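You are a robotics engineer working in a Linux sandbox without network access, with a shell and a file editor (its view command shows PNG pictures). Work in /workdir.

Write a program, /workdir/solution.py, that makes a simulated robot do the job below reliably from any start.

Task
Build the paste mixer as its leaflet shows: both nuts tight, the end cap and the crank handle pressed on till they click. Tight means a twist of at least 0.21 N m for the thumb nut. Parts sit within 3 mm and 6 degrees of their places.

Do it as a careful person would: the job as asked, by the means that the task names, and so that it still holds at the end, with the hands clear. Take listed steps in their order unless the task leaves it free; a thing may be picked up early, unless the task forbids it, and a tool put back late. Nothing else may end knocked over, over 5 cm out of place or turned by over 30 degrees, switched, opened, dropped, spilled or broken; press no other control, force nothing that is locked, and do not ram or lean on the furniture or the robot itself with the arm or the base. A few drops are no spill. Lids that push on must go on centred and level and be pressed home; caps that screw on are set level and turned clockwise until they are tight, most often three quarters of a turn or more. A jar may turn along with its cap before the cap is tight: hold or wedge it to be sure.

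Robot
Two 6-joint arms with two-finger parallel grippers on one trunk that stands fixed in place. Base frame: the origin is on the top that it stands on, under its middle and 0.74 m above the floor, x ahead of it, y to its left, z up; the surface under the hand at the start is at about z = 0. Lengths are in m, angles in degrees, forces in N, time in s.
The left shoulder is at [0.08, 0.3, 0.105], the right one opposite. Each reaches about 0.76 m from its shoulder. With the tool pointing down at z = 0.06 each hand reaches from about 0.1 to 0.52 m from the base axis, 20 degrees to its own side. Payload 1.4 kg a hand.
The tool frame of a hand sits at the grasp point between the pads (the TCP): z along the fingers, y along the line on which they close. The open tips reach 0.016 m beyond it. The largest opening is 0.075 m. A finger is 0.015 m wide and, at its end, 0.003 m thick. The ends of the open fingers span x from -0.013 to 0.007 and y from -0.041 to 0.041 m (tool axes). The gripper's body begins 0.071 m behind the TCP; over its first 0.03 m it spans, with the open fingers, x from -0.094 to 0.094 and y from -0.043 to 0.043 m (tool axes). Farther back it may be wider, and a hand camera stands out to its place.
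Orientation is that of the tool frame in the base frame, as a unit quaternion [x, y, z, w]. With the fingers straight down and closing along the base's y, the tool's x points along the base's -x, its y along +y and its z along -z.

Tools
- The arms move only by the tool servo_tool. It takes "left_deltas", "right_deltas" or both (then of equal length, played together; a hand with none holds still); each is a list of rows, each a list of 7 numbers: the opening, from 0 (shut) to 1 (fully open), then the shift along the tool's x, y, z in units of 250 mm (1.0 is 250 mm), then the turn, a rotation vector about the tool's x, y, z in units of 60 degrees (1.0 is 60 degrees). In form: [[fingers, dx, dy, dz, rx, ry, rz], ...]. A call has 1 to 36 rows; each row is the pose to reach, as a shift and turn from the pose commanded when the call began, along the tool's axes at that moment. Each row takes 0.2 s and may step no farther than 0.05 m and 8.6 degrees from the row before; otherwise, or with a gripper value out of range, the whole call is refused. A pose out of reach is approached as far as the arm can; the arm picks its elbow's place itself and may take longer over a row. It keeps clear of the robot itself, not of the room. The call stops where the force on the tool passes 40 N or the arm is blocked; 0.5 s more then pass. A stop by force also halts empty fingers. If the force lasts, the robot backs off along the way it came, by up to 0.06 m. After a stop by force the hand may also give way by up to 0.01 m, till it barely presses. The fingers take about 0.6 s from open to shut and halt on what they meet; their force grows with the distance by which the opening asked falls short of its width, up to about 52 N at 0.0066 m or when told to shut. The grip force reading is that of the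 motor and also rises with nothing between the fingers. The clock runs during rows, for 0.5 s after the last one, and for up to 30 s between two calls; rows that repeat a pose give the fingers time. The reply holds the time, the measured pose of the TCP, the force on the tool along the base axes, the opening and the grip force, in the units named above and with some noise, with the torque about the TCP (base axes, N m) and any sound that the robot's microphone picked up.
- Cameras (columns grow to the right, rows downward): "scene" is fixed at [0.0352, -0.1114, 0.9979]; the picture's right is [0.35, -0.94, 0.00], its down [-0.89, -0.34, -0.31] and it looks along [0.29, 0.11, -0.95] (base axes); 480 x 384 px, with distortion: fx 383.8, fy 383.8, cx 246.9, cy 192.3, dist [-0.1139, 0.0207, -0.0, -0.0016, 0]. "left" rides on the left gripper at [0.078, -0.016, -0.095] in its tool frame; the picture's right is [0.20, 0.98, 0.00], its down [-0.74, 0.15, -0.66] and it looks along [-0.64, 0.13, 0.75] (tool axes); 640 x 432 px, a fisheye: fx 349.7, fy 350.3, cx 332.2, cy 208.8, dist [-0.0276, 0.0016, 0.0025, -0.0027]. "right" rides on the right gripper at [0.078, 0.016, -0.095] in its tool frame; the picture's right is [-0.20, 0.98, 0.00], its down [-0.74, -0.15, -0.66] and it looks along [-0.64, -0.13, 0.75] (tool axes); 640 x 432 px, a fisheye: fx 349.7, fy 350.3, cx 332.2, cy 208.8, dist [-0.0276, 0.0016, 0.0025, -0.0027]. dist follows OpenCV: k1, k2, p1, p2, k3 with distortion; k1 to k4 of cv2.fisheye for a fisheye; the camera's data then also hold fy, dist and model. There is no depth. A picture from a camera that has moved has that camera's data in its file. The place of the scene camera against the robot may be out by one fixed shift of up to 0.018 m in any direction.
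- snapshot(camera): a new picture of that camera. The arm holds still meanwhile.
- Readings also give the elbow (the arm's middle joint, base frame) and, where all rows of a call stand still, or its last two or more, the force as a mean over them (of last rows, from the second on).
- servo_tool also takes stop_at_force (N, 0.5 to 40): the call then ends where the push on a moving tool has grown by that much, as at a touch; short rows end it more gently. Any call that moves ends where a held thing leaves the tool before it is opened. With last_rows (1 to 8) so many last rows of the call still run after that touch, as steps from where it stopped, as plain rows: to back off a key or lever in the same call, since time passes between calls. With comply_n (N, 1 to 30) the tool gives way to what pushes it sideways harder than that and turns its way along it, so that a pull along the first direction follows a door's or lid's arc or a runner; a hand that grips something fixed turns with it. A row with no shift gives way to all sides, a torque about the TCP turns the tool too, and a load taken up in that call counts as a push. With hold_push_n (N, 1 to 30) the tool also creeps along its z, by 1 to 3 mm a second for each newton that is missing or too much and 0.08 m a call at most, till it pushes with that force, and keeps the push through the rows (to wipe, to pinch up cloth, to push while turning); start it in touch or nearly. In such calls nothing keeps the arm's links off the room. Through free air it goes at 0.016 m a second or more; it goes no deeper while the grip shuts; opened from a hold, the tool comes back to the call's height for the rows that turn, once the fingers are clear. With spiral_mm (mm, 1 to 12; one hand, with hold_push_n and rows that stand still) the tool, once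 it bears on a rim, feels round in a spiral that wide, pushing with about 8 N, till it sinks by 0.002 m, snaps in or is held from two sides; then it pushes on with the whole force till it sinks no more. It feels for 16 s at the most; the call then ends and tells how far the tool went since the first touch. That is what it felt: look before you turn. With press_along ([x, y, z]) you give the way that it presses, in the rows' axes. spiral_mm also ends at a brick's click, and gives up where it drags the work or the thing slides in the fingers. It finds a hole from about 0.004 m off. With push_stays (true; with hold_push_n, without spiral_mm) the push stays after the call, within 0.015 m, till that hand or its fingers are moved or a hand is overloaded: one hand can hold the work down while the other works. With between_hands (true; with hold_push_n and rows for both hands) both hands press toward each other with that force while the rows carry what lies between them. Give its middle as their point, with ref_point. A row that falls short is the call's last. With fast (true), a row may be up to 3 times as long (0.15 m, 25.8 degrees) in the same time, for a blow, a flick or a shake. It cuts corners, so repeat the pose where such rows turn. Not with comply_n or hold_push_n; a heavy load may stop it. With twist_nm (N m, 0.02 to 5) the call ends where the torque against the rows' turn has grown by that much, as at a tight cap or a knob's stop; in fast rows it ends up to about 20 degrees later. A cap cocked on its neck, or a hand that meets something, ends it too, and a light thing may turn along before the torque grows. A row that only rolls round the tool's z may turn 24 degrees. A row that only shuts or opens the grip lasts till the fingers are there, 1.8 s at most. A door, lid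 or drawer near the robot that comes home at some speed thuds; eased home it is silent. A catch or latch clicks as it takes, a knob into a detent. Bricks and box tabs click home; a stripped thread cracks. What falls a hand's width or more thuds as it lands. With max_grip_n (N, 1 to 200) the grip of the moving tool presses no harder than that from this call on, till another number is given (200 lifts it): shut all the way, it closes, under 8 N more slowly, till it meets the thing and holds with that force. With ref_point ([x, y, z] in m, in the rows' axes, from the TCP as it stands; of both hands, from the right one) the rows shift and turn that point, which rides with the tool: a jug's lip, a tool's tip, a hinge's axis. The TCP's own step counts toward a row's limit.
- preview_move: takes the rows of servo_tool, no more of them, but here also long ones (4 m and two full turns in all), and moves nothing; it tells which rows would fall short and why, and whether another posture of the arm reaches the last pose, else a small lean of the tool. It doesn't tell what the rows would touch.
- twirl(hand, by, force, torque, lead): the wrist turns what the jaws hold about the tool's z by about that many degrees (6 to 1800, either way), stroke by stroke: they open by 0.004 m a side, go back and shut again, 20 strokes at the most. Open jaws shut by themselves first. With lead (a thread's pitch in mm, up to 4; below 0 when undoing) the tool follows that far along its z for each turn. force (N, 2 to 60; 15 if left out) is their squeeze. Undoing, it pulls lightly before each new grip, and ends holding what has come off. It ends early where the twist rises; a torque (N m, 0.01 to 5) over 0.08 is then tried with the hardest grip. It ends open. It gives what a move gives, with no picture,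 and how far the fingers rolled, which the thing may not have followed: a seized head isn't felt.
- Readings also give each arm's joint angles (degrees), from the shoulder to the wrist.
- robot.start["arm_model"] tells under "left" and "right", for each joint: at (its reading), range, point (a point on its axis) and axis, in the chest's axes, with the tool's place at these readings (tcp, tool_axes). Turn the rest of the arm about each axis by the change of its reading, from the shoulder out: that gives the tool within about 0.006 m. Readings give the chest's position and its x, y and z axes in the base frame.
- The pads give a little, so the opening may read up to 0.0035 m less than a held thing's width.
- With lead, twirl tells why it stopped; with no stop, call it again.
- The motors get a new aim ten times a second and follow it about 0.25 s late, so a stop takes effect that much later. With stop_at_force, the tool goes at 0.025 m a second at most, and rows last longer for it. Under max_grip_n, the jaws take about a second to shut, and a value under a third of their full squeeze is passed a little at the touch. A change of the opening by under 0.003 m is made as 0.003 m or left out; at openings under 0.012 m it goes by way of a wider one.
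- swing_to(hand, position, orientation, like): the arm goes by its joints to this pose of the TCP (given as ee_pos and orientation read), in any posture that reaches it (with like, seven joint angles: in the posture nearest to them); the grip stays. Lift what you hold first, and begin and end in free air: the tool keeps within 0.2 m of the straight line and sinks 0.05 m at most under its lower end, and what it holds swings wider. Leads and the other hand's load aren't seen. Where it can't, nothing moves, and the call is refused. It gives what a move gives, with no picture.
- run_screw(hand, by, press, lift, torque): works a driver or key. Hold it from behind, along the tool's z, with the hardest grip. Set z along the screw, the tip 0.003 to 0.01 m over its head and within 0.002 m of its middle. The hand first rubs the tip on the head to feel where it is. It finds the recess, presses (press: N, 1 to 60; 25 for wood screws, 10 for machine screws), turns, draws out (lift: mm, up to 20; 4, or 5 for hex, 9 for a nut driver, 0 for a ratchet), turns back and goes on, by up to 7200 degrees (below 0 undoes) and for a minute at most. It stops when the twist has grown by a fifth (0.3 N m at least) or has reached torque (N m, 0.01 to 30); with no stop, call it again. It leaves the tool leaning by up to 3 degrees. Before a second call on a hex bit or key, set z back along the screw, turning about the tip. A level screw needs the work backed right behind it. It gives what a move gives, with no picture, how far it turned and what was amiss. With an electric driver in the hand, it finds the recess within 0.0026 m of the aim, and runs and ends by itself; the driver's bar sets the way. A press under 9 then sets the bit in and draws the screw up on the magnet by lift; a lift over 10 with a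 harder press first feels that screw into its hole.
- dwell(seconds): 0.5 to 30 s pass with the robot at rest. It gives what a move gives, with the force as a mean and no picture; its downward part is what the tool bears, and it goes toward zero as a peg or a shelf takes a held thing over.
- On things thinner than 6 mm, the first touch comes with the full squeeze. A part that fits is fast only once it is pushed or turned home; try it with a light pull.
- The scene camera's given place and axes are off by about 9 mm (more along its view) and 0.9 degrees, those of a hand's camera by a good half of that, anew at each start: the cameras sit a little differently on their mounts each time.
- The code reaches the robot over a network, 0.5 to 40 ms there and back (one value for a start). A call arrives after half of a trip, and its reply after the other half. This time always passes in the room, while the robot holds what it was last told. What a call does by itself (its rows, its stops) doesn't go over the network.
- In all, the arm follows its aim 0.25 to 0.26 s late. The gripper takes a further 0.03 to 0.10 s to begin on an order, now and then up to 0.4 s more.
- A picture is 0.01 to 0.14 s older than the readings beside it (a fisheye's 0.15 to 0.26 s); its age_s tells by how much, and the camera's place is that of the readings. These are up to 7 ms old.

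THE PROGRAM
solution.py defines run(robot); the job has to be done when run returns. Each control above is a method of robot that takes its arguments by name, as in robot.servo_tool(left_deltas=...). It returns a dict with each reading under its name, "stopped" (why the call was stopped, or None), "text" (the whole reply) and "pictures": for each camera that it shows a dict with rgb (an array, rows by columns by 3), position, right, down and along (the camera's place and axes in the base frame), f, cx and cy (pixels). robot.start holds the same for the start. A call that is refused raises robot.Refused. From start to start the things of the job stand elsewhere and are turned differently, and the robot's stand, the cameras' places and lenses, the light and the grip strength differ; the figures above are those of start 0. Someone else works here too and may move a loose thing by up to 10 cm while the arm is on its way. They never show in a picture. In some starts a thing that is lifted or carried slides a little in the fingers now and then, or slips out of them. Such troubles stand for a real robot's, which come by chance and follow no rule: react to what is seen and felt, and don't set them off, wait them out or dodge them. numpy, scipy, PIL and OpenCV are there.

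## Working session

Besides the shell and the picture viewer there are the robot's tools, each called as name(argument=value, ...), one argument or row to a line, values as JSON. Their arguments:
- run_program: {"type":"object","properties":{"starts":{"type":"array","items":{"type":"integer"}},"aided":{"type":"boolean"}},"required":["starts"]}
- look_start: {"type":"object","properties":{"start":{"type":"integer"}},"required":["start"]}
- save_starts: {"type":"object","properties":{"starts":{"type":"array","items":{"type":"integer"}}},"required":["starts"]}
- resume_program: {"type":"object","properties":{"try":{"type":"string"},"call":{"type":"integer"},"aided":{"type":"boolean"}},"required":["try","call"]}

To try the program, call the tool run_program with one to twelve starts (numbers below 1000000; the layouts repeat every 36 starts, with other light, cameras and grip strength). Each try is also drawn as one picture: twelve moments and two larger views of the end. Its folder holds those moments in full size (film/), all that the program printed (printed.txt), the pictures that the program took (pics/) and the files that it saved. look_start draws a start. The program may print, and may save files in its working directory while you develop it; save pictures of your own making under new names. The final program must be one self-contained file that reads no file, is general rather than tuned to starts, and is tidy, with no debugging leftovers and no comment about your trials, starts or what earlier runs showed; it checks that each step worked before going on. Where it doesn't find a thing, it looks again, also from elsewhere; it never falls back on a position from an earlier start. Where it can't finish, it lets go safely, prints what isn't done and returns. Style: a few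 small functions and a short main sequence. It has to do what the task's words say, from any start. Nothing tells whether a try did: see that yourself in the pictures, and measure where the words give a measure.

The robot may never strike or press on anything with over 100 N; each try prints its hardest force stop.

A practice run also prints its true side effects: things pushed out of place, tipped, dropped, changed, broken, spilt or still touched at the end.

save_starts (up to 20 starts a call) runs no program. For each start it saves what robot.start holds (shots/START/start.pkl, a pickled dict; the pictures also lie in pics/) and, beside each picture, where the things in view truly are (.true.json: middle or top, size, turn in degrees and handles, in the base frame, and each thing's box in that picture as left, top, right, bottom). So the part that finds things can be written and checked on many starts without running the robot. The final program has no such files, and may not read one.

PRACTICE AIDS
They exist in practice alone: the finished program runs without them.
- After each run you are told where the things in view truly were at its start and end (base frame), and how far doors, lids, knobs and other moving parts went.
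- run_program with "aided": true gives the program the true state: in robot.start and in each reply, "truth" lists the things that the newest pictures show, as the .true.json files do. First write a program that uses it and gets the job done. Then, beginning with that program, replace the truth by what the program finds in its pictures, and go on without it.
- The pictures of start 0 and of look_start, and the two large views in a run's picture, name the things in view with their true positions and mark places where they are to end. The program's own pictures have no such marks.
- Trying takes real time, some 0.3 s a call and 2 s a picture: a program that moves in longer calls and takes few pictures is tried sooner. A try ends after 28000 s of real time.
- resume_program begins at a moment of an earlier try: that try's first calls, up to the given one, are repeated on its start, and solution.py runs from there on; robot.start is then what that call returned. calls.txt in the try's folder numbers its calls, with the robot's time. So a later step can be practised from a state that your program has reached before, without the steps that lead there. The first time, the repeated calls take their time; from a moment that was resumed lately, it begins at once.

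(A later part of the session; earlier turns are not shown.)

```bash
cd /workdir && cat src/80_skills.py
```

```text
# ---------------------------------------------------------------- handling

TIGHT = 0.33
TWISTS = {"small gear": [0, -5, 5, -12, 12, -21, 21, -31, 31, -41, 41], "crank": [0, -3, 3, -7, 7, -14, 14, -22, 22]}


class Seat:
    """Where a part belongs on another one (mm), how far it slides down to there, and how many turns of it fit."""

    def __init__(self, parent, x, z, depth, ways=24, phase=0):
        self.parent, self.depth, self.ways, self.part = parent, depth * MM, ways, None
        self.local, self.clicks = pose([x * MM, 0, z * MM], turn(2, phase * DEG)), parent.world.clicks

    @property
    def pose(self):
        return self.parent.pose @ self.local

    @property
    def clicked(self):
        return self.parent.world.clicks > self.clicks

    def turns(self, ways=None):
        return self.pose @ spin(np.linspace(0, 2 * np.pi, ways or self.ways, endpoint=False))

    def offset(self, part):
        return (inv(self.pose) @ part.pose)[:3, 3]

    def hand(self, part, height, twist=0.0):
        """The hand's pose that holds the part so high above the seat."""
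        return self.pose @ rise(height) @ spin(twist) @ inv(part.local)


def approach(arm, part, held, opening):
    """Brings the open fingers round the part, looking at it on the way down. Returns the grip."""
    arm.other.park()
    arm.opening = opening
    arm.travel(arm.reading_for(rise(40 * MM) @ part.pose @ held))
    for height, doubt, least in ((35 * MM, 3, 0.4), (12 * MM, 1, 0.2)):
        arm.glide(rise(height) @ part.pose @ held)
        arm.expect_at(rise(height) @ part.pose @ held)
        look(arm)
        part.loosen(spread([doubt, doubt, 0], [0, 0, doubt * (part.name not in ROUND or lies(part.pose))]), pose(part.centre))
        share = match(arm.view, part, 0.4)[0]
        note("  seen %.2f" % share)  #DEV
        if share < least and not part.trusted:
            arm.lift(40 * MM - height)
            find(part)
            raise Setback("the %s was not where it had been seen" % part.name)
        if part.name in GEARS:
            T = part.pose @ held
            sight_square(arm.view, part)
            held = inv(part.pose) @ T
    arm.settle(rise(2 * MM) @ part.pose @ held, 1.0 * MM)
    arm.glide(part.pose @ held)
    arm.expect_at(part.pose @ held)
    look(arm)
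    match(arm.view, part)
    return held


def grasp(arm, part):
    part.attach(arm.hand)
    arm.load, part.handled, part.fitted, part.trusted = part, True, False, False
    arm.glide(opening=0, max_grip_n=200)


def pick(arm, part, held, aside):
    """Grips the part, which the pads draw to their middle, and lifts it."""
    width, shift = GRIPS[part.name][0] * MM, pose([0, aside, 0])
    held = approach(arm, part, held @ shift, width + 11 * MM + 2 * abs(aside)) @ inv(shift)
    part.local = part.local @ held @ shift @ inv(held)
    arm.way_back = part.pose, inv(held)
    grasp(arm, part)
    note("gripped", part.name, "width %.1f" % (arm.width / MM), "off", show(inv(held) @ inv(part.local))[:3], err(part))  #DEV
    if arm.width > width + 5 * MM:
        let_go(arm)
        find(part)
        raise Setback("the fingers met something wider than the " + part.name)
    part.loosen(spread([1, 3, 1], [2, 2, 2]) * (1 + abs(aside) / (15 * MM)), arm.pads)
    part.tie(arm.hand, arm.hand.pose @ inv(held), spread([99, 0.5, 99], [3, 99, 9]), arm.pads)
    if part.name == "bowl":
        part.local = inv(held)
    arm.lift(40 * MM)
    check_load(arm)


def check_load(arm):
    """Checks that the part is still in the fingers and looks how. Returns how well the mixer matched."""
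    part = arm.load
    before = part.local  #DEV
    mixer = look(arm)
    if arm.empty:
        raise Setback("the %s is not in the fingers" % part.name)
    part.loosen(spread(0.2, 0.4), arm.pads)
    share = 1 if part.name == "bowl" else track(arm.view, [part], {part: spread([3, 0.3, 3], [1, 8, 1])}, arm.pads)
    note("  held %.2f" % share, show(pose(-PAD) @ part.local @ inv(before) @ pose(PAD)), "w %.1f mixer %.2f" % (arm.width / MM, mixer), err(part))  #DEV
    if share < (0.1 if part.name == "small gear" else 0.3) or arm.width > (GRIPS[part.name][0] + 3) * MM:
        raise Setback("the %s sits badly in the fingers" % part.name)
    return mixer


def sight_seat(arm, seat):
    """Looks at the held part and at what it goes on."""
    if check_load(arm) < 0.25:
        find_mixer(arm)
        raise Setback("the mixer was not where it had been seen")
    if seat.parent.name not in FRAMEWORK:
        seat.parent.loosen(spread([0.3, 0.3, 0], 0.3))
        track(arm.view, [seat.parent], {seat.parent: spread([1.5, 1.5, 0.3], [2, 2, 4 * (seat.parent.name not in ROUND)])})
        note("  parent %.2f" % match(arm.view, seat.parent, 9)[0], show(seat.parent.local), err(seat.parent))  #DEV


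def line_up(arm, part, seat):
    """Brings the held part just above the mouth of its seat."""
    if part.name == "beater":
        edgewise = arm.width > 8.4 * MM
        part.recast(part.pose @ spin(wrapped(heading(part.local[1]) + edgewise * np.pi / 4, np.pi / 2)))
    cost, _, goal = best_carry(arm, part, None, seat.turns(), seat.depth, inv(part.local))
    if cost > 10 and part.name in ROUND:
        goal = best_carry(arm, part, None, seat.turns(120), seat.depth, inv(part.local))[2]
    if goal is None:
        raise Setback("the %s cannot reach its place in this grip" % part.name)
    seat.local = inv(seat.parent.pose) @ goal
    arm.travel(arm.reading_for(seat.hand(part, seat.depth + 10 * MM)))
    for height, within in ((6 * MM, 1.2 * MM), (3 * MM, 0.6 * MM)):
        arm.glide(seat.hand(part, seat.depth + height))
        sight_seat(arm, seat)
        arm.settle(seat.hand(part, seat.depth + height), within)


def sink(arm, part, seat, twist):
    """Lowers the held part till it bears on something, and returns its height above the seat."""
    while True:
        goal = max(seat.offset(part)[2] - 8 * MM, -6 * MM)
        arm.glide(seat.hand(part, goal, twist), pace=3.5 * MM)
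        height = seat.offset(part)[2]
        if height - goal > 5.5 * MM or height < 0 or arm.empty:
            note("  sunk", seat.offset(part) / MM, "twist %.0f" % (twist / DEG), arm.reply[arm.side + "_force"], err(part))  #DEV
            return height


def rub(arm, part, seat, twist):
    """Slides the held part to and fro on what it bears on, from corner to corner, till it drops."""
    start, force = seat.offset(part), 1.2
    T = seat.hand(part, start[2] - MM, twist)
    for angle in np.radians([45, 233, 37, 135, 323, 127, 280, 80, 190, 0]):
        arm.glide(arm.leaning(T, seat.pose[:3, :3] @ turn(2, angle) @ [force, 0, -2]), pace=4 * MM)
        note("   rub", show(inv(seat.pose) @ part.pose))  #DEV
        shift = seat.offset(part) - start
        if shift[2] < -2 * MM:
            return True
        force = min(force * (1.25 if norm(shift) < 3 * MM else 0.8), 2.5)
    return False


def ease_down(arm, part, seat, floor):
    """Lowers the held part onto its seat; where it catches, it is rubbed about, then lifted and tried afresh."""
    low_catch = part.name in ("cover", "beater")
    for tries, twist in enumerate(np.radians(TWISTS.get(part.name, [0, 0, 0, 0]))):
        if tries:
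            height = seat.offset(part)[2]
            above = max(height, seat.depth * (height > seat.depth - 6 * MM)) + 3.5 * MM
            T = seat.hand(part, above, twist)
            if slack(arm.reading_for(T)) < 0 or arm.room(T, laden=False) < -MM:
                continue
            arm.lead = np.zeros(6)
            arm.lift(above - height + MM)
            part.loosen(spread([1, 0.2, 1], [1, 3, 1]), arm.pads)
            sight_seat(arm, seat)
            arm.settle(seat.hand(part, above, twist), 0.8 * MM)
        while sink(arm, part, seat, twist) > floor + min(2.5 + tries, 4 if low_catch else 6) * MM and not arm.empty:
            if not rub(arm, part, seat, twist):
                break
        else:
            return
    raise Setback("the %s does not go down" % part.name)


def let_go(arm):
    part = arm.load
    arm.lead = np.zeros(6)
    arm.glide(arm.hand.pose)
    part.attach(arm.world)
    arm.load = None
    arm.lift(35 * MM, opening=max(GRIPS[part.name][0] * MM, arm.width) + 7 * MM)


def set_down(arm, T):
    """Puts the held part on the table."""
    part = arm.load
    arm.travel(arm.reading_for(rise(30 * MM) @ T @ inv(part.local)))
    for height in range(12, -7, -3):
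        arm.glide(rise(height * MM) @ T @ inv(part.local))
        if (part.pose - T)[2, 3] > (height + 4) * MM:
            break
    let_go(arm)
    lay(part, T, 3, 5)
    match(arm.snap(), part)


def put_aside(arm, part):
    """Puts the held part on a free spot, or failing that back where it was taken."""
    for rest in RESTS[part.name]:
        rolls = rest @ spin(np.arange(12 if lies(rest) else 1) * np.pi / 6)
        stop = best_carry(arm, part, None, resting_places(part, rolls, 400), 30 * MM, inv(part.local))[2]
        if stop is not None:
            return set_down(arm, stop)
    source, part.local = arm.way_back
    set_down(arm, source)


def fetch(part, seat):
    """Picks the part up in a grip that reaches its seat, by way of the table if need be. Returns the arm."""
    for _ in range(4):
        arm, held, aside, stop = plan_carry(part, seat.turns(), seat.depth)
        pick(arm, part, held, aside)
        if stop is None:
            return arm
        set_down(arm, stop)
    raise Setback("the %s cannot be brought to its place" % part.name)


def insert(part, seat, floor=0.0):
    """Slides the part onto its seat. Returns the arm, its fingers still shut."""
    arm = fetch(part, seat)
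    try:
        line_up(arm, part, seat)
        ease_down(arm, part, seat, floor)
    except Setback:
        dropped_onto_seat = arm.empty and norm(seat.offset(part)[:2]) < 5 * MM
        if not dropped_onto_seat:
            raise
    return arm


def confirm(arm, part, seat, floor=0.0):
    """Looks whether the part sits on its seat, or so high above it at most."""
    part.attach(seat.parent)
    part.local = rise(min(floor - seat.offset(part)[2], 0)) @ part.local
    part.loosen(spread(0.5, 0.5))
    jolt = spread([1.5, 1.5, 3], [2, 2, 4 * (part.name not in ROUND)])
    look(arm)
    share = track(arm.view, [part], {part: jolt})
    if share < 0.45:
        views = views_of(arm, pivot(part, part.pose)[:3, 3], 0.24, 3, [part])
        share = np.mean([track(view, [part], {part: 2 * jolt}) for view in views] or 0)
        arm.world.now()
    elif part.name in SQUARES:
        sight_square(arm.view, part)
    note("FITTED", part.name, "%.2f" % share, show(inv(seat.pose) @ part.pose), err(part))  #DEV
    if share < 0.35 and not part.fitted:
        find(part)
        raise Setback("the %s has not stayed in its place" % part.name)
    if norm(seat.offset(part)) > floor + 8 * MM:
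        raise Setback("the %s is not quite home" % part.name)
    if floor == 0:
        part.loosen(spread([0, 0, 0.5], [0.5, 0.5, 0]))
        part.tie(seat.parent, seat.pose, spread([0.6, 0.6, 0.2], [0.3, 0.3, 99]))
    part.fitted = True


def fit(part, seat, floor=0.0):
    arm = insert(part, seat, floor)
    let_go(arm)
    confirm(arm, part, seat, floor)


def fit_bowl(bowl, seat):
    """The ring leaves the bowl too much play, so it is checked from above and shifted till it is in the middle."""
    arm = fetch(bowl, seat)
    line_up(arm, bowl, seat)
    for tries in range(8):
        arm.settle(seat.hand(bowl, 1.5 * MM), 0.5 * MM)
        grip = arm.reading
        note("   down", seat.offset(bowl) / MM, err(bowl))  #DEV
        let_go(arm)
        confirm(arm, bowl, seat)
        for view in views_of(arm, bowl.centre, 0.2, 1, [bowl], steepest=0, flattest=10):
            sight_rim(view, bowl, seat)
        note("   RIM", seat.offset(bowl) / MM, err(bowl))  #DEV
        if norm(seat.offset(bowl)) < (1.5 + tries / 12) * MM:
            return
        arm.travel(arm.reading_for(rise(35 * MM) @ arm.pose_at(grip)))
        arm.settle(arm.pose_at(grip), 0.7 * MM)
        grasp(arm, bowl)
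        arm.settle(seat.hand(bowl, 4 * MM), 0.7 * MM)
    raise Setback("the bowl does not come to rest in the middle")


def fit_crank(crank, seat):
    """Leaves the crank over the post, which bears it when the handle is pressed on. It droops within its play."""
    arm = insert(crank, seat)
    angle = heading((inv(crank.pose) @ crank.world.all("base")[0].pose)[:3, 0])
    arm.glide(rise(MM) @ crank.pose @ spin(angle) @ inv(crank.local))
    seat.parent.local = seat.parent.local @ spin(heading((inv(seat.pose) @ crank.pose)[:3, 0]))
    let_go(arm)
    confirm(arm, crank, seat)
    for body in (seat.parent, crank):
        body.local = body.local @ spin(2 * DEG, 1)
    crank.loosen(spread([0.6, 0.6, 0.2], [1, 1.5, 2]))


def spin_down(arm, nut, seat, held):
    """Spins the nut down in a grip that slips once it bears. Returns the twist that reads while it runs free."""
    drags = []
    for count in range(170 // (len(held) - 1)):
        stroke = seat.pose @ rise(np.clip(seat.offset(nut)[2], 0, 8 * MM)) @ held
        if count % 4 == 0:
            arm.settle(stroke[0], 1.5 * MM)
            look(arm)
            nut.loosen(spread([0.2, 0.2, 2], 0))
            match(arm.view, nut)
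        arm.glide(*stroke[1:], opening=0, max_grip_n=30, fast=True)
        drags.append(arm.reply[arm.side + "_moment"][2])
        arm.glide(*stroke[-2::-1], opening=44 * MM, fast=True)
        if drags[-1] > min(np.median(drags), 0.1) + 0.15 and seat.offset(nut)[2] < 4.5 * MM:
            break
    note("  drags", drags, seat.offset(nut) / MM, err(nut))  #DEV
    return min(np.percentile(drags, 30), 0.12)


def tighten(arm, seat, held, free):
    """Turns the nut on slowly in a firm grip. Tells whether its twist has become enough."""
    for _ in range(12):
        arm.glide(seat.pose @ held, opening=44 * MM)
        twists = [free]
        for angle in np.radians(np.arange(4, 41, 4)):
            arm.glide(seat.pose @ spin(-angle) @ held, opening=0, max_grip_n=200)
            twists.append(arm.reply[arm.side + "_moment"][2])
            note("  tighten %.2f" % twists[-1], (inverse(arm.aim) - arm.reading)[3:] / DEG, [t["yaw"] for t in D.truth if t["name"] == "thumb nut"])  #DEV
            if np.mean(twists[-2:]) - free > TIGHT:
                return True
    return False


def screw_on(nut, seat):
    if not nut.fitted:
        fit(nut, seat, 9 * MM)
    arm, held = plan_stroke(nut, seat)
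    arm.other.park()
    arm.opening = 44 * MM
    arm.travel(arm.reading_for(seat.pose @ rise(35 * MM) @ held[0]))
    tight = tighten(arm, seat, held[len(held) // 2 - 1], spin_down(arm, nut, seat, held))
    arm.glide(arm.hand.pose, rise(35 * MM) @ arm.hand.pose, opening=44 * MM)
    if not tight:
        raise Setback("the nut does not get tight")
    confirm(arm, nut, seat)


def bear_down(arm, seat):
    """Presses straight down, harder and harder, till something clicks or the hand slips."""
    T = arm.hand.pose
    for force in range(3, 40, 3):
        sunk = np.clip((arm.hand.pose - T)[2, 3], -10 * MM, 0)
        stopped = arm.glide(arm.leaning(rise(sunk) @ T, -force * UP), pace=4 * MM)
        shift = (arm.hand.pose - T)[:3, 3]
        note("  press", force, shift / MM, arm.reply[arm.side + "_force"], [(t["centre"][2], t["yaw"], t["tilt"]) for t in D.truth if t["name"] in ("crank arm", "crank handle", "end cap")])  #DEV
        if stopped or seat.clicked or norm(shift * [2, 2, 1]) > 20 * MM:
            break
    arm.glide(arm.hand.pose)


def press_on(part, seat):
    """Starts the part on its pin, then presses it home with the shut fingers."""
    if not part.fitted:
        fit(part, seat, 3 * MM)
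    if not seat.clicked:
        arm, T = plan_press(part)
        arm.other.park()
        arm.travel(arm.reading_for(rise(20 * MM) @ T))
        arm.glide(rise(8 * MM) @ T, opening=0)
        arm.settle(rise(4 * MM) @ T, 0.8 * MM)
        arm.glide(T)
        bear_down(arm, seat)
        arm.glide(rise(20 * MM) @ T)
        arm.glide(opening=30 * MM)
        part.fitted = seat.clicked
        confirm(arm, part, seat, 3 * MM)
        if not seat.clicked:
            arm.blocked.append(T)
            raise Setback("the %s has not clicked" % part.name)
```

```bash
cd /workdir && cat src/60_motion.py && cat dev/e10.py dev/sh.py dev/st.sh
```

```text
# ---------------------------------------------------------------- moving

WIDEST = 75 * MM
ROW_UNITS, ROW_LIMITS = spread(250, 60), np.array([45 * MM, 8.2 * DEG])


def hand_balls(width):
    """Balls (x, y, z, radius) that cover the hand with its camera, in the tool frame."""
    balls = [[x, y, -84 - x / 14, 24 - x / 42] for x in (-6, -32, -58, -84) for y in (-33, 0, 33)]
    balls += [[-44, 0, -125, 44], [86, 12, -105, 23], [86, -12, -105, 23]]
    balls += [[x, 0, -115, 18] for x in (10, 35, 60)]
    for z in (14.5, 10, 5, -1, -8, -16, -25, -35, -46, -58):
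        back, front, face, thick = (np.interp(z, FINGER[:, 0], column) for column in FINGER.T[1:])
        across = np.linspace(back + thick / 2, front - thick / 2, int((front - back) / max(5, 0.9 * thick)) + 1)
        balls += [[x, side * (width / MM / 2 + face + thick / 2), z, thick * 0.55] for x in across for side in (1, -1)]
    return np.array(balls) * MM


def arm_balls(q):
    """Centres of balls that cover the elbow, the wrist and the motor that stands out from it."""
    points, axes, _ = chain(q)
    return np.concatenate([points[..., 2:5, :], points[..., 4:, :] - [[0.04], [0.07]] * axes[..., 4:5, :]], -2)


def room(world, points, radii, ignore=()):
    """The least gap between each set of balls and the table or any body."""
    gaps = points[..., 2].copy()
    for body in world.bodies:
        if body.known and body not in ignore:
            local = moved(inv(body.pose), points)
            near = (np.abs(local - body.middle) - body.size / 2).max(-1) < radii + 20 * MM
            for solid in body.solids if near.any() else []:
                gaps[near] = np.minimum(gaps[near], solid.gap(local[near]))
    return np.minimum((gaps - radii).min(-1), 20 * MM)


def aloofness(points):
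    """How far points are from the zones round its trunk and its arms' feet that the robot keeps its hands out of."""
    beyond = lambda points, corner: norm(np.maximum(np.abs(points) - np.array(corner) * MM, 0), axis=-1)
    foot = np.abs(points) - [0.06, 0.3, 0]
    return np.min([beyond(points, [30, 30, 30]), beyond(foot, [25, 99, 42]), beyond(foot, [0, 0, 117]) - 39 * MM], 0) - 21 * MM


def through(points):
    """Closely spaced joint angles along straight legs."""
    legs = [np.linspace(a, b, int(norm((b - a) * [3, 3, 3, 2, 2, 1]) / (5 * DEG)) + 2)[1:] for a, b in zip(points, points[1:])]
    return np.vstack([points[0], *legs])


def thinned(path):
    """As few of the poses as the limits for one row allow."""
    kept = [path[0]]
    for here, beyond in zip(path[1:], path[2:]):
        if (norm(to_twist(inv(kept[-1]) @ beyond).reshape(2, 3), axis=1) > ROW_LIMITS).any():
            kept.append(here)
    return np.array(kept[1:] + [path[-1]])


class Arm(Rig):
    """Moves one arm. Poses are true ones, in the base frame; aim is the pose last commanded, as the motors read."""

    def __init__(self, world, robot, side):
        super().__init__(world, side)
        self.robot, self.opening, self.load, self.blocked = robot, WIDEST, None, []
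        self.mirror = np.array([self.sign, 1, 1, 1, self.sign, self.sign])
        self.read(robot.start)
        self.aim, self.lead, self.adrift = forward(self.reading), np.zeros(6), False

    def read(self, reply):
        tool = pose(reply[self.side + "_ee_pos"], Rotation.from_quat(reply[self.side + "_orientation"]).as_matrix())
        self.reply, self.reading, self.width = reply, inverse(inv(self.root) @ tool), reply[self.side + "_grip_width"]
        self.assume(self.reading, self.width)

    def ask(self, control, **arguments):
        try:
            reply = control(**arguments)
        except self.robot.Refused as refusal:
            raise Setback(str(refusal))
        self.world.clicks += any(sound in str(reply.get("heard")) for sound in ("snap", "click"))
        return reply

    def snap(self):
        """Pictures are a little older than the readings, so the arm comes to rest first."""
        self.read(self.ask(self.robot.dwell, seconds=0.5))
        self.view = View(self, self.ask(self.robot.snapshot, camera=self.side)["pictures"][self.side])
        return self.view

    def play(self, path, **options):
        """Sends poses as rows. Returns why the arm stopped early, if it did."""
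        for poses in np.array_split(path, -(-len(path) // 36)):
            rows = np.c_[np.full(len(poses), self.opening / WIDEST), to_twist(inv(self.aim) @ poses) / ROW_UNITS]
            self.read(self.ask(self.robot.servo_tool, **{self.side + "_deltas": rows.tolist()}, **options))
            if self.reply["stopped"] or "out of reach" in self.reply["text"]:
                self.aim, self.adrift = forward(self.reading), True
                return self.reply["stopped"] or "out of reach"
            self.aim = poses[-1]
        return None

    def follow(self, points, **options):
        return self.play(thinned(forward(through([inverse(self.aim), *points]))), **options)

    def room(self, T, width=None, ignore=(), laden=True):
        balls = hand_balls(max(self.width, self.opening) if width is None else width)
        own = (aloofness(moved(self.root @ forward(self.reading_for(T)), balls[:, :3])) - balls[:, 3]).min(-1)
        if self.load and laden:
            balls = np.vstack([balls, np.pad(moved(self.load.local, self.load.points), ((0, 0), (0, 1)))])
        joints = moved(self.foot.pose, arm_balls(inverse(inv(self.foot.pose) @ T)))
        points, radii = np.concatenate([moved(T, balls[:, :3]), joints], -2), np.r_[balls[:, 3], 60 * MM, [42 * MM] * 4]
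        return np.minimum(own, room(self.world, points, radii, (self.hand, *self.fingers, self.load, *ignore)))

    def route(self, goal):
        """Joint angles to pass on a free way to the goal; the detour grows until there is one."""
        start = inverse(self.aim)
        gaps = lambda q: np.minimum(self.room(self.pose_at(q)), 12 * MM + 0.2 * fold(q))
        ends = gaps(np.array([start, goal]))
        for detour in np.linspace(0, 1, 250) ** 0.7:
            shares = np.array([[RANDOM.uniform(0, 0.4)], [RANDOM.uniform(0.6, 1)]])
            sideways = RANDOM.normal([0, -40, -10, 0, 0, 0], [15, 20, 25, 20, 15, 15], (2, 6)) * DEG
            points = [start, *np.clip(start + shares * (goal - start) + detour * sideways, LOW + DEG, HIGH - DEG), goal]
            path = through(points)
            places = forward(path)[:, :3, 3]
            away = norm(places[:, None] - places[[0, -1]], axis=2)
            if (gaps(path) > np.minimum((ends - MM + 0.15 * away).min(1), 12 * MM)).all():
                return points[1:]
        return None

    def travel(self, goal):
        self.lead = np.zeros(6)
        self.get_clear()
        way = self.route(goal)
        stopped = self.follow(way) if way else "no free way for the arm"
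        if stopped:
            if not self.load:
                self.blocked.append(self.pose_at(goal))
            raise Setback(stopped)
        if self.adrift:
            T = self.root @ self.aim
            note("drift", show(inv(self.aim) @ forward(self.reading)))  #DEV
            self.read(self.ask(self.robot.swing_to, hand=self.side, like=self.reply[self.side + "_joint angles"],
                               position=T[:3, 3].tolist(), orientation=Rotation.from_matrix(T[:3, :3]).as_quat().tolist()))
            note("after", show(inv(self.aim) @ forward(self.reading)))  #DEV
            self.adrift = False
        self.expect_at(self.pose_at(goal))

    def expect_at(self, T):
        """Backs off if the hand is farther from the pose than friction and its load account for."""
        allowed = 6 * MM + (1.8 if self.load else 0.6) * DEG * norm((T - self.root)[:3, 3])
        if self.adrift or norm((self.hand.pose - T)[:3, 3]) > allowed:
            self.lead = np.zeros(6)
            self.blocked.append(T)
            self.lift(5 * MM)
            raise Setback("something is in the arm's way")

    def glide(self, *poses, opening=None, pace=10 * MM, **options):
        """Sets the fingers, then moves the hand along straight lines through the poses, by so much a row at most."""
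        path = [self.aim]
        if opening is not None:
            path, self.opening = 2 * path, min(opening, WIDEST)
        for T in poses:
            q = self.reading_for(T) + self.lead
            start, goal = path[-1], forward(np.clip(q, LOW, HIGH))
            if norm((goal - forward(q))[:3, 3]) > 6 * MM:
                raise Setback("the arm does not reach so far")
            twist = to_twist(inv(start) @ goal)
            count = int(max(norm(twist[:3]) / pace, norm(twist[3:]) / ROW_LIMITS[1] / (3 if options.get("fast") else 1))) + 1
            path += list(start @ from_twist(np.outer(np.arange(1, count + 1) / count, twist)))
        return self.play(np.array(path[1:]), **options)

    def leaning(self, T, force):
        """The pose to make for, so that the hand exerts a force while something holds it at T."""
        q = self.reading_for(T)
        return self.pose_at(q + lead_for(q, force))

    def lift(self, height, **options):
        """Raises the hand by so much, or as far as the arm reaches."""
        poses = rise(np.linspace(0, height, 9)) @ self.hand.pose
        reached = np.cumprod(slack(self.reading_for(poses[1:])) > 0)
        self.glide(poses[reached.sum()], pace=15 * MM, **options)

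    def get_clear(self):
        """Raises the hand, and what it holds, off the posts and out from between things."""
        heights = np.arange(0, 131, 10) * MM
        gaps = np.minimum(self.room(rise(heights) @ self.hand.pose), 12 * MM)
        passable = np.cumprod(gaps > min(gaps[0], 3 * MM) - 3 * MM)
        height = heights[np.where(passable, gaps - 0.01 * heights, -np.inf).argmax()]
        if height:
            self.lift(height)

    def settle(self, T, within):
        """Goes to the pose and leads the command until friction leaves the hand's load close enough, seen from above."""
        load = self.load.local if self.load else np.eye(4)
        for _ in range(7):
            held_back = self.glide(T) or norm((self.aim - forward(self.reading))[:3, 3]) > 6.5 * MM
            if held_back or norm(((self.hand.pose - T) @ load)[:3, 3] * [1, 1, 0.4]) < within:
                break
            self.lead = np.clip(self.lead + 0.5 * (self.reading_for(T) - self.reading), -1.5 * DEG, 1.5 * DEG)

    def park(self):
        goal = np.radians([25, -40, 112, 84, 0, 0]) * self.mirror
        if norm(goal - self.reading) > 5 * DEG:
            self.travel(goal)

    @property
    def empty(self):
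        return self.width < 1.8 * MM

    @property
    def pads(self):
        return self.hand.pose @ pose(PAD)

    @property
    def other(self):
        return next(arm for arm in self.world.arms if arm is not self)
_tr=Arm.travel
class X:done=set();rng=None
WHICH={'nut':.5,'crank':.6,'cap':.6,'handle':.5}
def _t(s,goal):
    if X.rng is None:X.rng=np.random.default_rng(int(abs(s.robot.start['left_ee_pos'][0])*1e4+abs(s.robot.start['right_ee_pos'][2])*1e7))
    if s.load and s.load not in X.done and traceback.extract_stack()[-2].name=='line_up':
        X.done.add(s.load)
        if X.rng.random()<WHICH.get(s.load.name,0):
            s.get_clear();way=s.route(goal)
            if way:
                p=through([inverse(s.aim),*way]);f=X.rng.uniform(.2,.95);s.play(thinned(forward(p[:max(2,int(len(p)*f))])))
                s.glide(opening=s.width+12*MM);s.glide(opening=0);s.snap();note('  !! TESTDROP',s.load.name,'at',moved(inv(s.world.all('base')[0].pose),s.load.centre)[0]/MM);raise Setback('slip')
    _tr(s,goal)
Arm.travel=_t
_f=find
def find(part):
    try:_f(part)
    finally:note('  FOUND',part.name,part.known,moved(inv(part.world.all('base')[0].pose),part.centre)[0]/MM,err(part))
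_ps=persist
def persist(a,*b,tries=5):return _ps(a,*b,tries=tries)
"""sh.py RUN cols size  call[:name[:name..]] ...   (name '-' = whole picture; suffix ! = no fit)"""
import sys,pickle,glob,time,os;sys.path.insert(0,'/workdir/dev')
os.environ['OMP_NUM_THREADS']='1'
from mont import mont
for f in sorted(glob.glob('/workdir/src/*.py'))+['/workdir/dev/hooks.py']:exec(compile(open(f).read(),f,'exec'))
np.set_printoptions(precision=2,suppress=True,linewidth=200,legacy='1.25')
note=print
def rundir(r): return r if r!='.' and os.path.isdir(r) else sorted(glob.glob('/workdir/runs/%s*'%r))[-1] if r!='.' else sorted(glob.glob('/workdir/runs/*'))[-1]
_S={}
def shots(run):
    run=rundir(run)
    if run not in _S:
        s=pickle.load(open(run+'/shots.pkl','rb'))
        fs=sorted((f for f in glob.glob(run+'/pics/*.png') if 'scene' not in f),key=lambda f:int(os.path.basename(f).split('_')[0]))[-len(s):]
        _S[run]={x[0]:(*x,f) for x,f in zip(s,fs)}
    return _S[run]
def state(run,call,world=None):
    c,side,meta,blob,f=shots(run)[call];assert side in f,(side,f)
    w=loads(blob);arm=next(a for a in w.arms if a.side==side)
    if world is not None:
        b=next(a for a in world.arms if a.side==side);b.reading,b.width=arm.reading,arm.width;b.assume(b.reading,b.width);w,arm=world,b
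    return w,View(arm,dict(meta,rgb=cv2.imread(f)[:,:,::-1]))
def draw(view,body,size=300,fit=True,extra=None):
    o=Outline(view,body)
    if o.length<25:return np.zeros((size,size,3),np.uint8)
    sh=o.fit((body.doubt(view.arm.camera)+(0 if extra is None else np.diag(extra**2)))*(1 if fit else 1e-6))
    px,_=o.placed(o.twist);c=(px.min(0)+px.max(0))/2;h=int(np.ptp(px,axis=0).max()*.6)+12;s=size/2/h
    im=cv2.getRectSubPix(np.uint8(255*np.clip(o.view.rgb/200,0,1)**.7),(2*h,2*h),tuple(map(float,c)))[:,:,::-1];im=cv2.resize(im,(size,size),interpolation=cv2.INTER_CUBIC)
    for u,g in zip(px,o.good):cv2.circle(im,tuple((((u-c)*s+size/2-.5)*16).astype(int)),14,(0,255,0) if g else (255,0,255),-1,cv2.LINE_AA,4)
    im=np.ascontiguousarray(im[::-1,::-1]);cv2.putText(im,'%s %.2f'%(body.name,sh),(3,14),0,.5,(0,255,255),1);return im
def nearest(w,v,name):
    return min((b for b in w.bodies if b.name.startswith(name.replace('_',' '))),key=lambda b:norm(b.centre-v.arm.hand.pose[:3,3])+(not b.known))
def whole(v,size):
    im=np.uint8(255*np.clip(v.rgb/200,0,1)**.7)[::-1,::-1,::-1];return np.ascontiguousarray(cv2.resize(im,(size*640//432,size),interpolation=cv2.INTER_AREA if size<432 else cv2.INTER_CUBIC))
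def cp(run,k): return loads(open(rundir(run)+'/cp%02d.bin'%k,'rb').read())
def survey_views(run,w):
    import re
    end=int(re.search(r'\[(\d+)\] === STEP 0',open(rundir(run)+'/out.txt').read())[1])
    return [state(run,c,w)[1] for c in list(shots(run))[6:] if c<=end]
def plan_image(views,h=0):
    p=top_view(views,h);rgb=np.exp((p+tone(GREY))@inv(OPPONENT).T)-12
    return np.ascontiguousarray(np.uint8(255*np.clip(rgb/200,0,1)**.7)[:,:,::-1])
def topx(p): return np.int32((np.atleast_2d(p)[:,1::-1]-[MAP_Y[0],MAP_X[0]])/CELL)
if __name__=='__main__':
    ims=[];size=int(sys.argv[3])
    for a in sys.argv[4:]:
        c,*names=a.split(':');w,v=state(sys.argv[1],int(c))
        for n in names or ['-']:
            im=whole(v,size) if n=='-' else draw(v,nearest(w,v,n.strip('!')),size,n[-1]!='!')
            cv2.putText(im,c,(3,size-6),0,.5,(0,255,255),1);ims.append(im)
    mont(ims,int(sys.argv[2]),'/workdir/view/m.png')
def overlay(w,v,names=None):
    im=whole(v,432)
    for b in w.bodies:
        if b.known and (b.fitted or b is v.arm.load if names is None else b.name in names):
            o=Outline(v,b)
            if o.length:
                for u in o.placed(np.zeros(6))[0]:cv2.circle(im,(int(639.5-u[0]),int(431.5-u[1])),0 if b.name!='base' else 1,(0,255,0),-1)
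    return im
#!/bin/bash
# st.sh RUN START STEP
awk "/=== STEP $3 /{f=1} /=== STEP $(($3+1)) /{f=0} f" /workdir/runs/$1_start$2/out.txt | sed -E 's/servo_tool //; s/; the commanded pose is now the measured one//; s/\[ /[/g'
```

```bash
cd /workdir && cat dev/hooks.py && cat dev/sum.py && dev/st.sh 035 82 3 | grep -v "rub" | cut -c1-200 | head -80
```

```text
# ---- dev hooks
import pickle, time, base64, zlib, io, traceback
np.set_printoptions(precision=1, suppress=True, linewidth=200, legacy='1.25')
class D: f=None; calls=0; t=0; shots=[]; world=None; truth={}; t0=time.time(); robot=None
def show(T): return to_twist(T)*np.r_[[1e3]*3,[1/DEG]*3]
def note(*a):
    if D.f is None: D.f=open('out.txt','w')
    print('[%d]'%D.calls,' '.join(' '.join(str(x) for x in a).split()),file=D.f,flush=True)
class Spy:
    def __init__(s,r): s.r=r; s.start=r.start; s.Refused=r.Refused
    def __getattr__(s,name):
        def call(**kw):
            o=getattr(s.r,name)(**kw); D.calls+=1; D.t=o.get('t',D.t)
            ex=[(k,v) for k,v in o.items() if 'reach' in k or 'sound' in k or 'heard' in k or 'micro' in k]
            if 'click' in o.get('text','') or 'thud' in o.get('text','') or 'crack' in o.get('text',''): ex=ex or o['text'][-200:]
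            if o.get('stopped') or ex: note('  !!',name,str(o.get('stopped'))[:110],ex or '')
            if time.time()-D.t0>LIMIT: note('LIMIT'); raise KeyboardInterrupt
            if o.get('truth'):
                D.truth=o['truth'];ts={t['name']:t for t in D.truth}
                if 'mixer base' in ts and 'mixer bowl' in ts:
                    b,c=ts['mixer base'],ts['mixer bowl'];v=np.r_[(np.array(c['centre'])-b['centre'])[:2]/MM,c['yaw']/2,np.array(b['centre'][:2])/MM]
                    if norm(v[:2])<9 and c['centre'][2]<.042 and np.abs(v-getattr(D,'bowl',0)).max()>.9: D.bowl=v;note('  BOWL',v[:2],c['yaw'],v[3:],b['yaw'],b['tilt'])
            return o
        return call
class Pk(pickle.Pickler):
    def persistent_id(s,o):
        if isinstance(o,Spy): return 'robot'
        if isinstance(o,type) and globals().get(o.__name__) is o and o.__name__!='Rotation': return 'class '+o.__name__
        if isinstance(o,View): return 'none'
        if isinstance(o,list):
            for k,v in SHAPES.items():
                if o is v: return 'shape '+k
class Upk(pickle.Unpickler):
    def persistent_load(s,p):
        return D.robot if p=='robot' else None if p=='none' else SHAPES[p[6:]] if p[:5]=='shape' else globals()[p[6:]]
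_sinit=Solid.__init__
Solid.__getstate__=lambda s:s.args
_SC={}
def _sset(s,st):
    key=pickle.dumps(st)
    if key not in _SC: _sinit(s,*st[0],**st[1]); _SC[key]=vars(s)
    vars(s).update(_SC[key])
Solid.__setstate__=_sset
def dumps(w): b=io.BytesIO(); Pk(b).dump(w); return zlib.compress(b.getvalue(),1)
def loads(b):
    w=Upk(io.BytesIO(zlib.decompress(b))).load()
    for a in w.arms: vars(a).setdefault('blocked',[])
    for a in w.bodies: vars(a).setdefault('trusted',False); vars(a).setdefault('handled',False)
    return w
def checkpoint(world,k,name):
    note('=== STEP',k,name,'t %.0f real %.0f cpu %.0f'%(D.t,time.time()-D.t0,time.process_time()))
    open('cp%02d.bin'%k,'wb').write(dumps(world))
    if k>=STOP: raise KeyboardInterrupt
def resume(world):
    if not RESUME: return -1
    w=loads(base64.b64decode(RESUME[1])); vars(world).update(vars(w)); world.world=world
    for f in world.frames:
        f.world=world
        if f.parent is w: f.parent=world
    for a in world.arms:
        a.world=world
        if a.side+'_ee_pos' in D.robot.start: a.read(D.robot.start)
    D.calls=RESUME[2]
    return RESUME[0]
_vi=View.__init__
def _vinit(s,arm,picture):
    _vi(s,arm,picture); s.call=D.calls
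    if D.robot: D.shots.append((D.calls,arm.side,{k:v for k,v in picture.items() if k!='rgb'},dumps(arm.world)))
View.__init__=_vinit
_run=run
def run(robot):
    D.robot=Spy(robot); D.t0=time.time()
    try: _run(D.robot); tilts('end')
    except KeyboardInterrupt: pass
    except Exception: note(traceback.format_exc()); raise
    finally:
        note('END t %.0f real %.0f cpu %.0f'%(D.t,time.time()-D.t0,time.process_time())); pickle.dump(D.shots,open('shots.pkl','wb')); pickle.dump(D.plays,open('plays.pkl','wb'))
NAMES={'mixer base':'base','mixer bowl':'bowl','gear deck':'deck','gear cover':'cover','crank arm':'crank','thumb nut':'nut','crank handle':'handle','end cap':'cap'}
def err(part):
    """belief minus truth, in the mixer base's axes"""
    if not D.truth: return ''
    base=part.world.all('base')[0]
    for t in D.truth:
        if t['name'] in('mixer base','base'): D.base=pose([*t['centre'][:2],0],turn(2,(t['yaw']%180-180)*DEG))
    c=[t for t in D.truth if NAMES.get(t['name'],t['name'])==part.name]
    if not c or not hasattr(D,'base'): return '| -'
    me=moved(inv(base.pose),part.centre)[0];d=lambda t:me-moved(inv(D.base),np.array(t['centre']))[0]
    t=min(c,key=lambda t:norm(d(t)));R=(inv(base.pose)@part.pose)[:3,:3]
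    s='| err %s tilt %.0f/%d'%(d(t)/MM,np.arccos(min(R[2,2],1))/DEG,t['tilt'])
    if part.name not in ROUND or part.name=='beater': s+=' dyaw %.0f'%(wrapped(heading(R[:,0])-t['yaw']*DEG+heading(D.base[:3,0]),np.pi/2)/DEG)
    return s
def tilts(label,names=('drive gear','crank','cap','handle','bowl')):
    if not D.truth: return
    old=D.truth;D.robot.snapshot(camera='scene');ts={NAMES.get(t['name'],t['name']):t for t in D.truth};D.truth=old
    if 'base' in ts: D.base=pose([*ts['base']['centre'][:2],0],turn(2,(ts['base']['yaw']%180-180)*DEG))
    note('TILTS',label,*['%s %s %d;'%(n,moved(inv(D.base),np.array(t['centre']))[0]/MM,t['tilt']) for n,t in ts.items() if n in names and (t['centre'][2]>.03) or n in GRIPS and 2<t['tilt']<45])
D.plays=[]
_play=Arm.play
def _p(s,path,**o):
    r=_play(s,path,**o);D.plays.append((D.calls,s.side,inverse(s.aim),s.reading,np.r_[s.reply[s.side+'_force'],s.reply[s.side+'_moment']],r,s.reply['text']));return r
Arm.play=_p
"""sum.py RUNPREFIX : one-line-per-trouble summary"""
import sys,glob,re
for d in sorted(glob.glob('/workdir/runs/%s_start*'%sys.argv[1]),key=lambda d:int(d.split('start')[1])):
    try:L=open(d+'/out.txt').read().splitlines()
    except Exception: print(d,'no out');continue
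    print('##',d.split('/')[-1],L[-1][:80]);step='';rubs={};stops=[];ev={}
    for l in L:
        if '=== STEP' in l: step=' '.join(l.split(' t ')[0].split()[3:])
        if ' rub ' in l: k=step.split()[0];rubs[k]=rubs.get(k,0)+1
        if ' plan ' in l and ' stop ' in l: stops.append(step)
        if 'Traceback' in l: print('  ',step,'|',l[-330:])
        elif 'SETBACK' in l or '!!' in l or 'LIMIT' in l:
            m=re.match(r'\[(\d+)\] (.*)',l)
            t=re.sub(r'[-\d.,\[\]]+ ?','',m[2].replace('servo_tool ','').replace('SETBACK ',''))[:60]
            ev.setdefault((step,t),[]).append(m[1])
    for (s,t),c in ev.items():print('  ',s,'|',t,'@'+','.join(c[:6]))
    print('   last',step,'| rubs',' '.join('%s:%d'%x for x in rubs.items()),'| relays',' '.join(s.split()[0] for s in stops))
[303] === STEP 3 deck t 323 real 424 cpu 34
[303] plan deck left cost 5.2 4 tilt 36 aside 0
[308] seen 0.96
[311] seen 0.96
[316] gripped deck width 53.6 off [-0.8 -0.1 -0.5] | err [-0.4 -3.3 0.6] tilt 0/0 dyaw -0
[319] held 0.88 [-0.1 0.1 -0.4 0.1 0.1 -0.1] w 53.6 mixer 1.00 | err [-1.8 -3.4 1. ] tilt 1/1 dyaw 0
[323] held 0.87 [0.1 0. -0. 0. 0.3 -0.1] w 53.6 mixer 1.00 | err [0.6 -0.6 0.3] tilt 4/4 dyaw 0
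[327] held 0.85 [-0. -0. -0. -0. 0.6 0. ] w 53.6 mixer 1.00 | err [0.6 -1. 0.2] tilt 4/4 dyaw 1
[329] sunk [-16.1 3.1 53.3] twist 0 [3.1, 1.7, 6.9] | err [0.5 -1.8 0.2] tilt 2/4 dyaw 0
[331] sunk [-15.6 3.5 51.5] twist 0 [1.9, 0.9, 6.9] | err [-0.1 -1.4 1.5] tilt 2/6 dyaw 0
[344] held 0.82 [-0.1 -0. 0.1 -0.1 4. 0.1] w 53.6 mixer 1.00 | err [-0.5 -0.4 0.6] tilt 7/7 dyaw 1
[346] sunk [-16.3 1.9 50.2] twist 0 [0.2, 2.6, 7.0] | err [0.2 -1.9 2.2] tilt 2/7 dyaw 0
[349] sunk [-12.4 -1.4 39.6] twist 0 [-3.8, 6.1, 1.5] | err [-1.1 -1.2 6.6] tilt 1/17 dyaw -0
[362] held 0.70 [-1.2 0.1 0.4 0.8 14.5 0.8] w 53.6 mixer 1.00 | err [0.1 -0.6 2.2] tilt 16/17 dyaw -0
[364] sunk [-11.3 -0.3 42.4] twist 0 [1.8, 4.9, 7.5] | err [-0. -0.9 9.4] tilt 2/17 dyaw -1
[377] held 0.01 [0. 0. 0. 0. 0. 0.] w 53.6 mixer 1.00 | err [-1.1 0. 10.6] tilt 2/17 dyaw -0
[377] SETBACK the deck sits badly in the fingers
[393] locate deck 0.94 (array([420.6, 216. , 14.1]), False)
[402] locate deck 0.94 (array([420.4, 216. , 13.6]), False)
[402] FOUND deck True [-409.3 61.8 26.5] | err [-3. -4.1 1.5] tilt 1/0 dyaw 1
[402] plan deck left cost 5.6 6 tilt 43 aside 0
[406] seen 0.97
[409] seen 0.90
[414] gripped deck width 53.0 off [-1. -0.1 -1.7] | err [-2.6 -2.7 1.2] tilt 0/0 dyaw 1
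[417] held 0.81 [-0.5 0.1 -0.2 0.1 -0. -0.2] w 53.0 mixer 1.00 | err [-2.4 -3.2 2.4] tilt 2/1 dyaw 1
[421] held 0.65 [0.1 0.1 -0.1 0.3 -0.4 0.3] w 53.0 mixer 1.00 | err [0.7 -0.7 1.8] tilt 3/3 dyaw 1
[425] held 0.76 [0.1 -0. -0.1 0. 0.1 -0. ] w 53.0 mixer 1.00 | err [0.2 -1.1 1.3] tilt 3/3 dyaw 1
[427] sunk [-16.3 5.4 55.3] twist 0 [0.8, 1.6, 5.1] | err [0.2 -1.4 1.2] tilt 2/3 dyaw 1
[429] sunk [-15.8 5.5 52.2] twist 0 [4.4, -1.1, 7.6] | err [-0.3 -1.4 2.2] tilt 2/6 dyaw 1
[442] held 0.64 [-0.2 0. -0.1 0.1 3.7 -0.1] w 53.0 mixer 1.00 | err [-0.6 0.1 1.1] tilt 7/7 dyaw 1
[444] sunk [-16.3 2.2 50.2] twist 0 [0.7, 4.2, 5.6] | err [0.4 -0.6 1.2] tilt 3/7 dyaw 1
[451] sunk [-10.4 5.9 24.8] twist 0 [1.8, 1.0, 5.1] | err [-2. -1.2 7.8] tilt 1/25 dyaw -1
[454] sunk [-8.8 0.7 10.1] twist 0 [-1.2, 4.8, 3.5] | err [-2.5 -0.1 8.1] tilt 1/27 dyaw -0
[463] sunk [-9.2 1.5 9. ] twist 0 [0.4, 2.2, 5.9] | err [-1.9 -1.3 9. ] tilt 1/28 dyaw -1
[476] held 0.09 [-0. -0. 0. 0. -0. 0.] w 53.2 mixer 1.00 | err [-1.7 -0.6 10.1] tilt 2/29 dyaw 0
[476] SETBACK the deck sits badly in the fingers
[498] locate deck 0.95 (array([461.2, 414. , 1.5]), False)
[507] locate deck 0.98 (array([495.3, 465.3, 1.5]), False)
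[507] FOUND deck True [-660. 132. 14.5] | err [-2.5 -5.5 1.5] tilt 0/0 dyaw 1
[507] plan deck left cost 8.0 stop 12 tilt 38 aside -2
[511] seen 0.99
[514] seen 0.97
[520] gripped deck width 53.0 off [-0.7 0.1 -1. ] | err [-0.2 -5.2 1.5] tilt 0/0 dyaw -1
[523] held 0.95 [0.1 0.1 -0.1 -0. 0.2 -0.7] w 53.0 mixer 1.00 | err [-1.8 -4.3 2.3] tilt 3/3 dyaw 0
[535] plan deck right cost 2.3 2 tilt 12 aside 0
[540] seen 0.95
[543] seen 0.97
[550] gripped deck width 53.6 off [-0.5 -0.5 -0.8] | err [-0.5 -3.8 1.1] tilt 0/0 dyaw 1
[553] held 0.98 [-0.1 -0.1 0.2 0.1 0. 0. ] w 53.6 mixer 1.00 | err [0.1 -2.9 1.4] tilt 1/1 dyaw 1
[557] held 0.97 [0. -0. 0. 0. -0.1 -0. ] w 53.6 mixer 1.00 | err [-0.4 -0.6 1.4] tilt 1/1 dyaw 1
[562] held 0.97 [0. 0. -0. -0. -0. 0.] w 53.6 mixer 1.00 | err [-0.3 -0.6 0.7] tilt 0/0 dyaw 1
[574] BOWL [0. -4.] -104.0 [348. -193.] 89.0 0
[575] sunk [-0.1 0.1 0.5] twist 0 [2.7, 0.2, 4.0] | err [-0.1 0.1 0.5] tilt 0/0 dyaw -0
[579] FITTED deck 0.94 [0.5 -0.2 0.7 0.2 0.2 -0. ] | err [0.5 -0.3 0.7] tilt 0/0 dyaw -0
```

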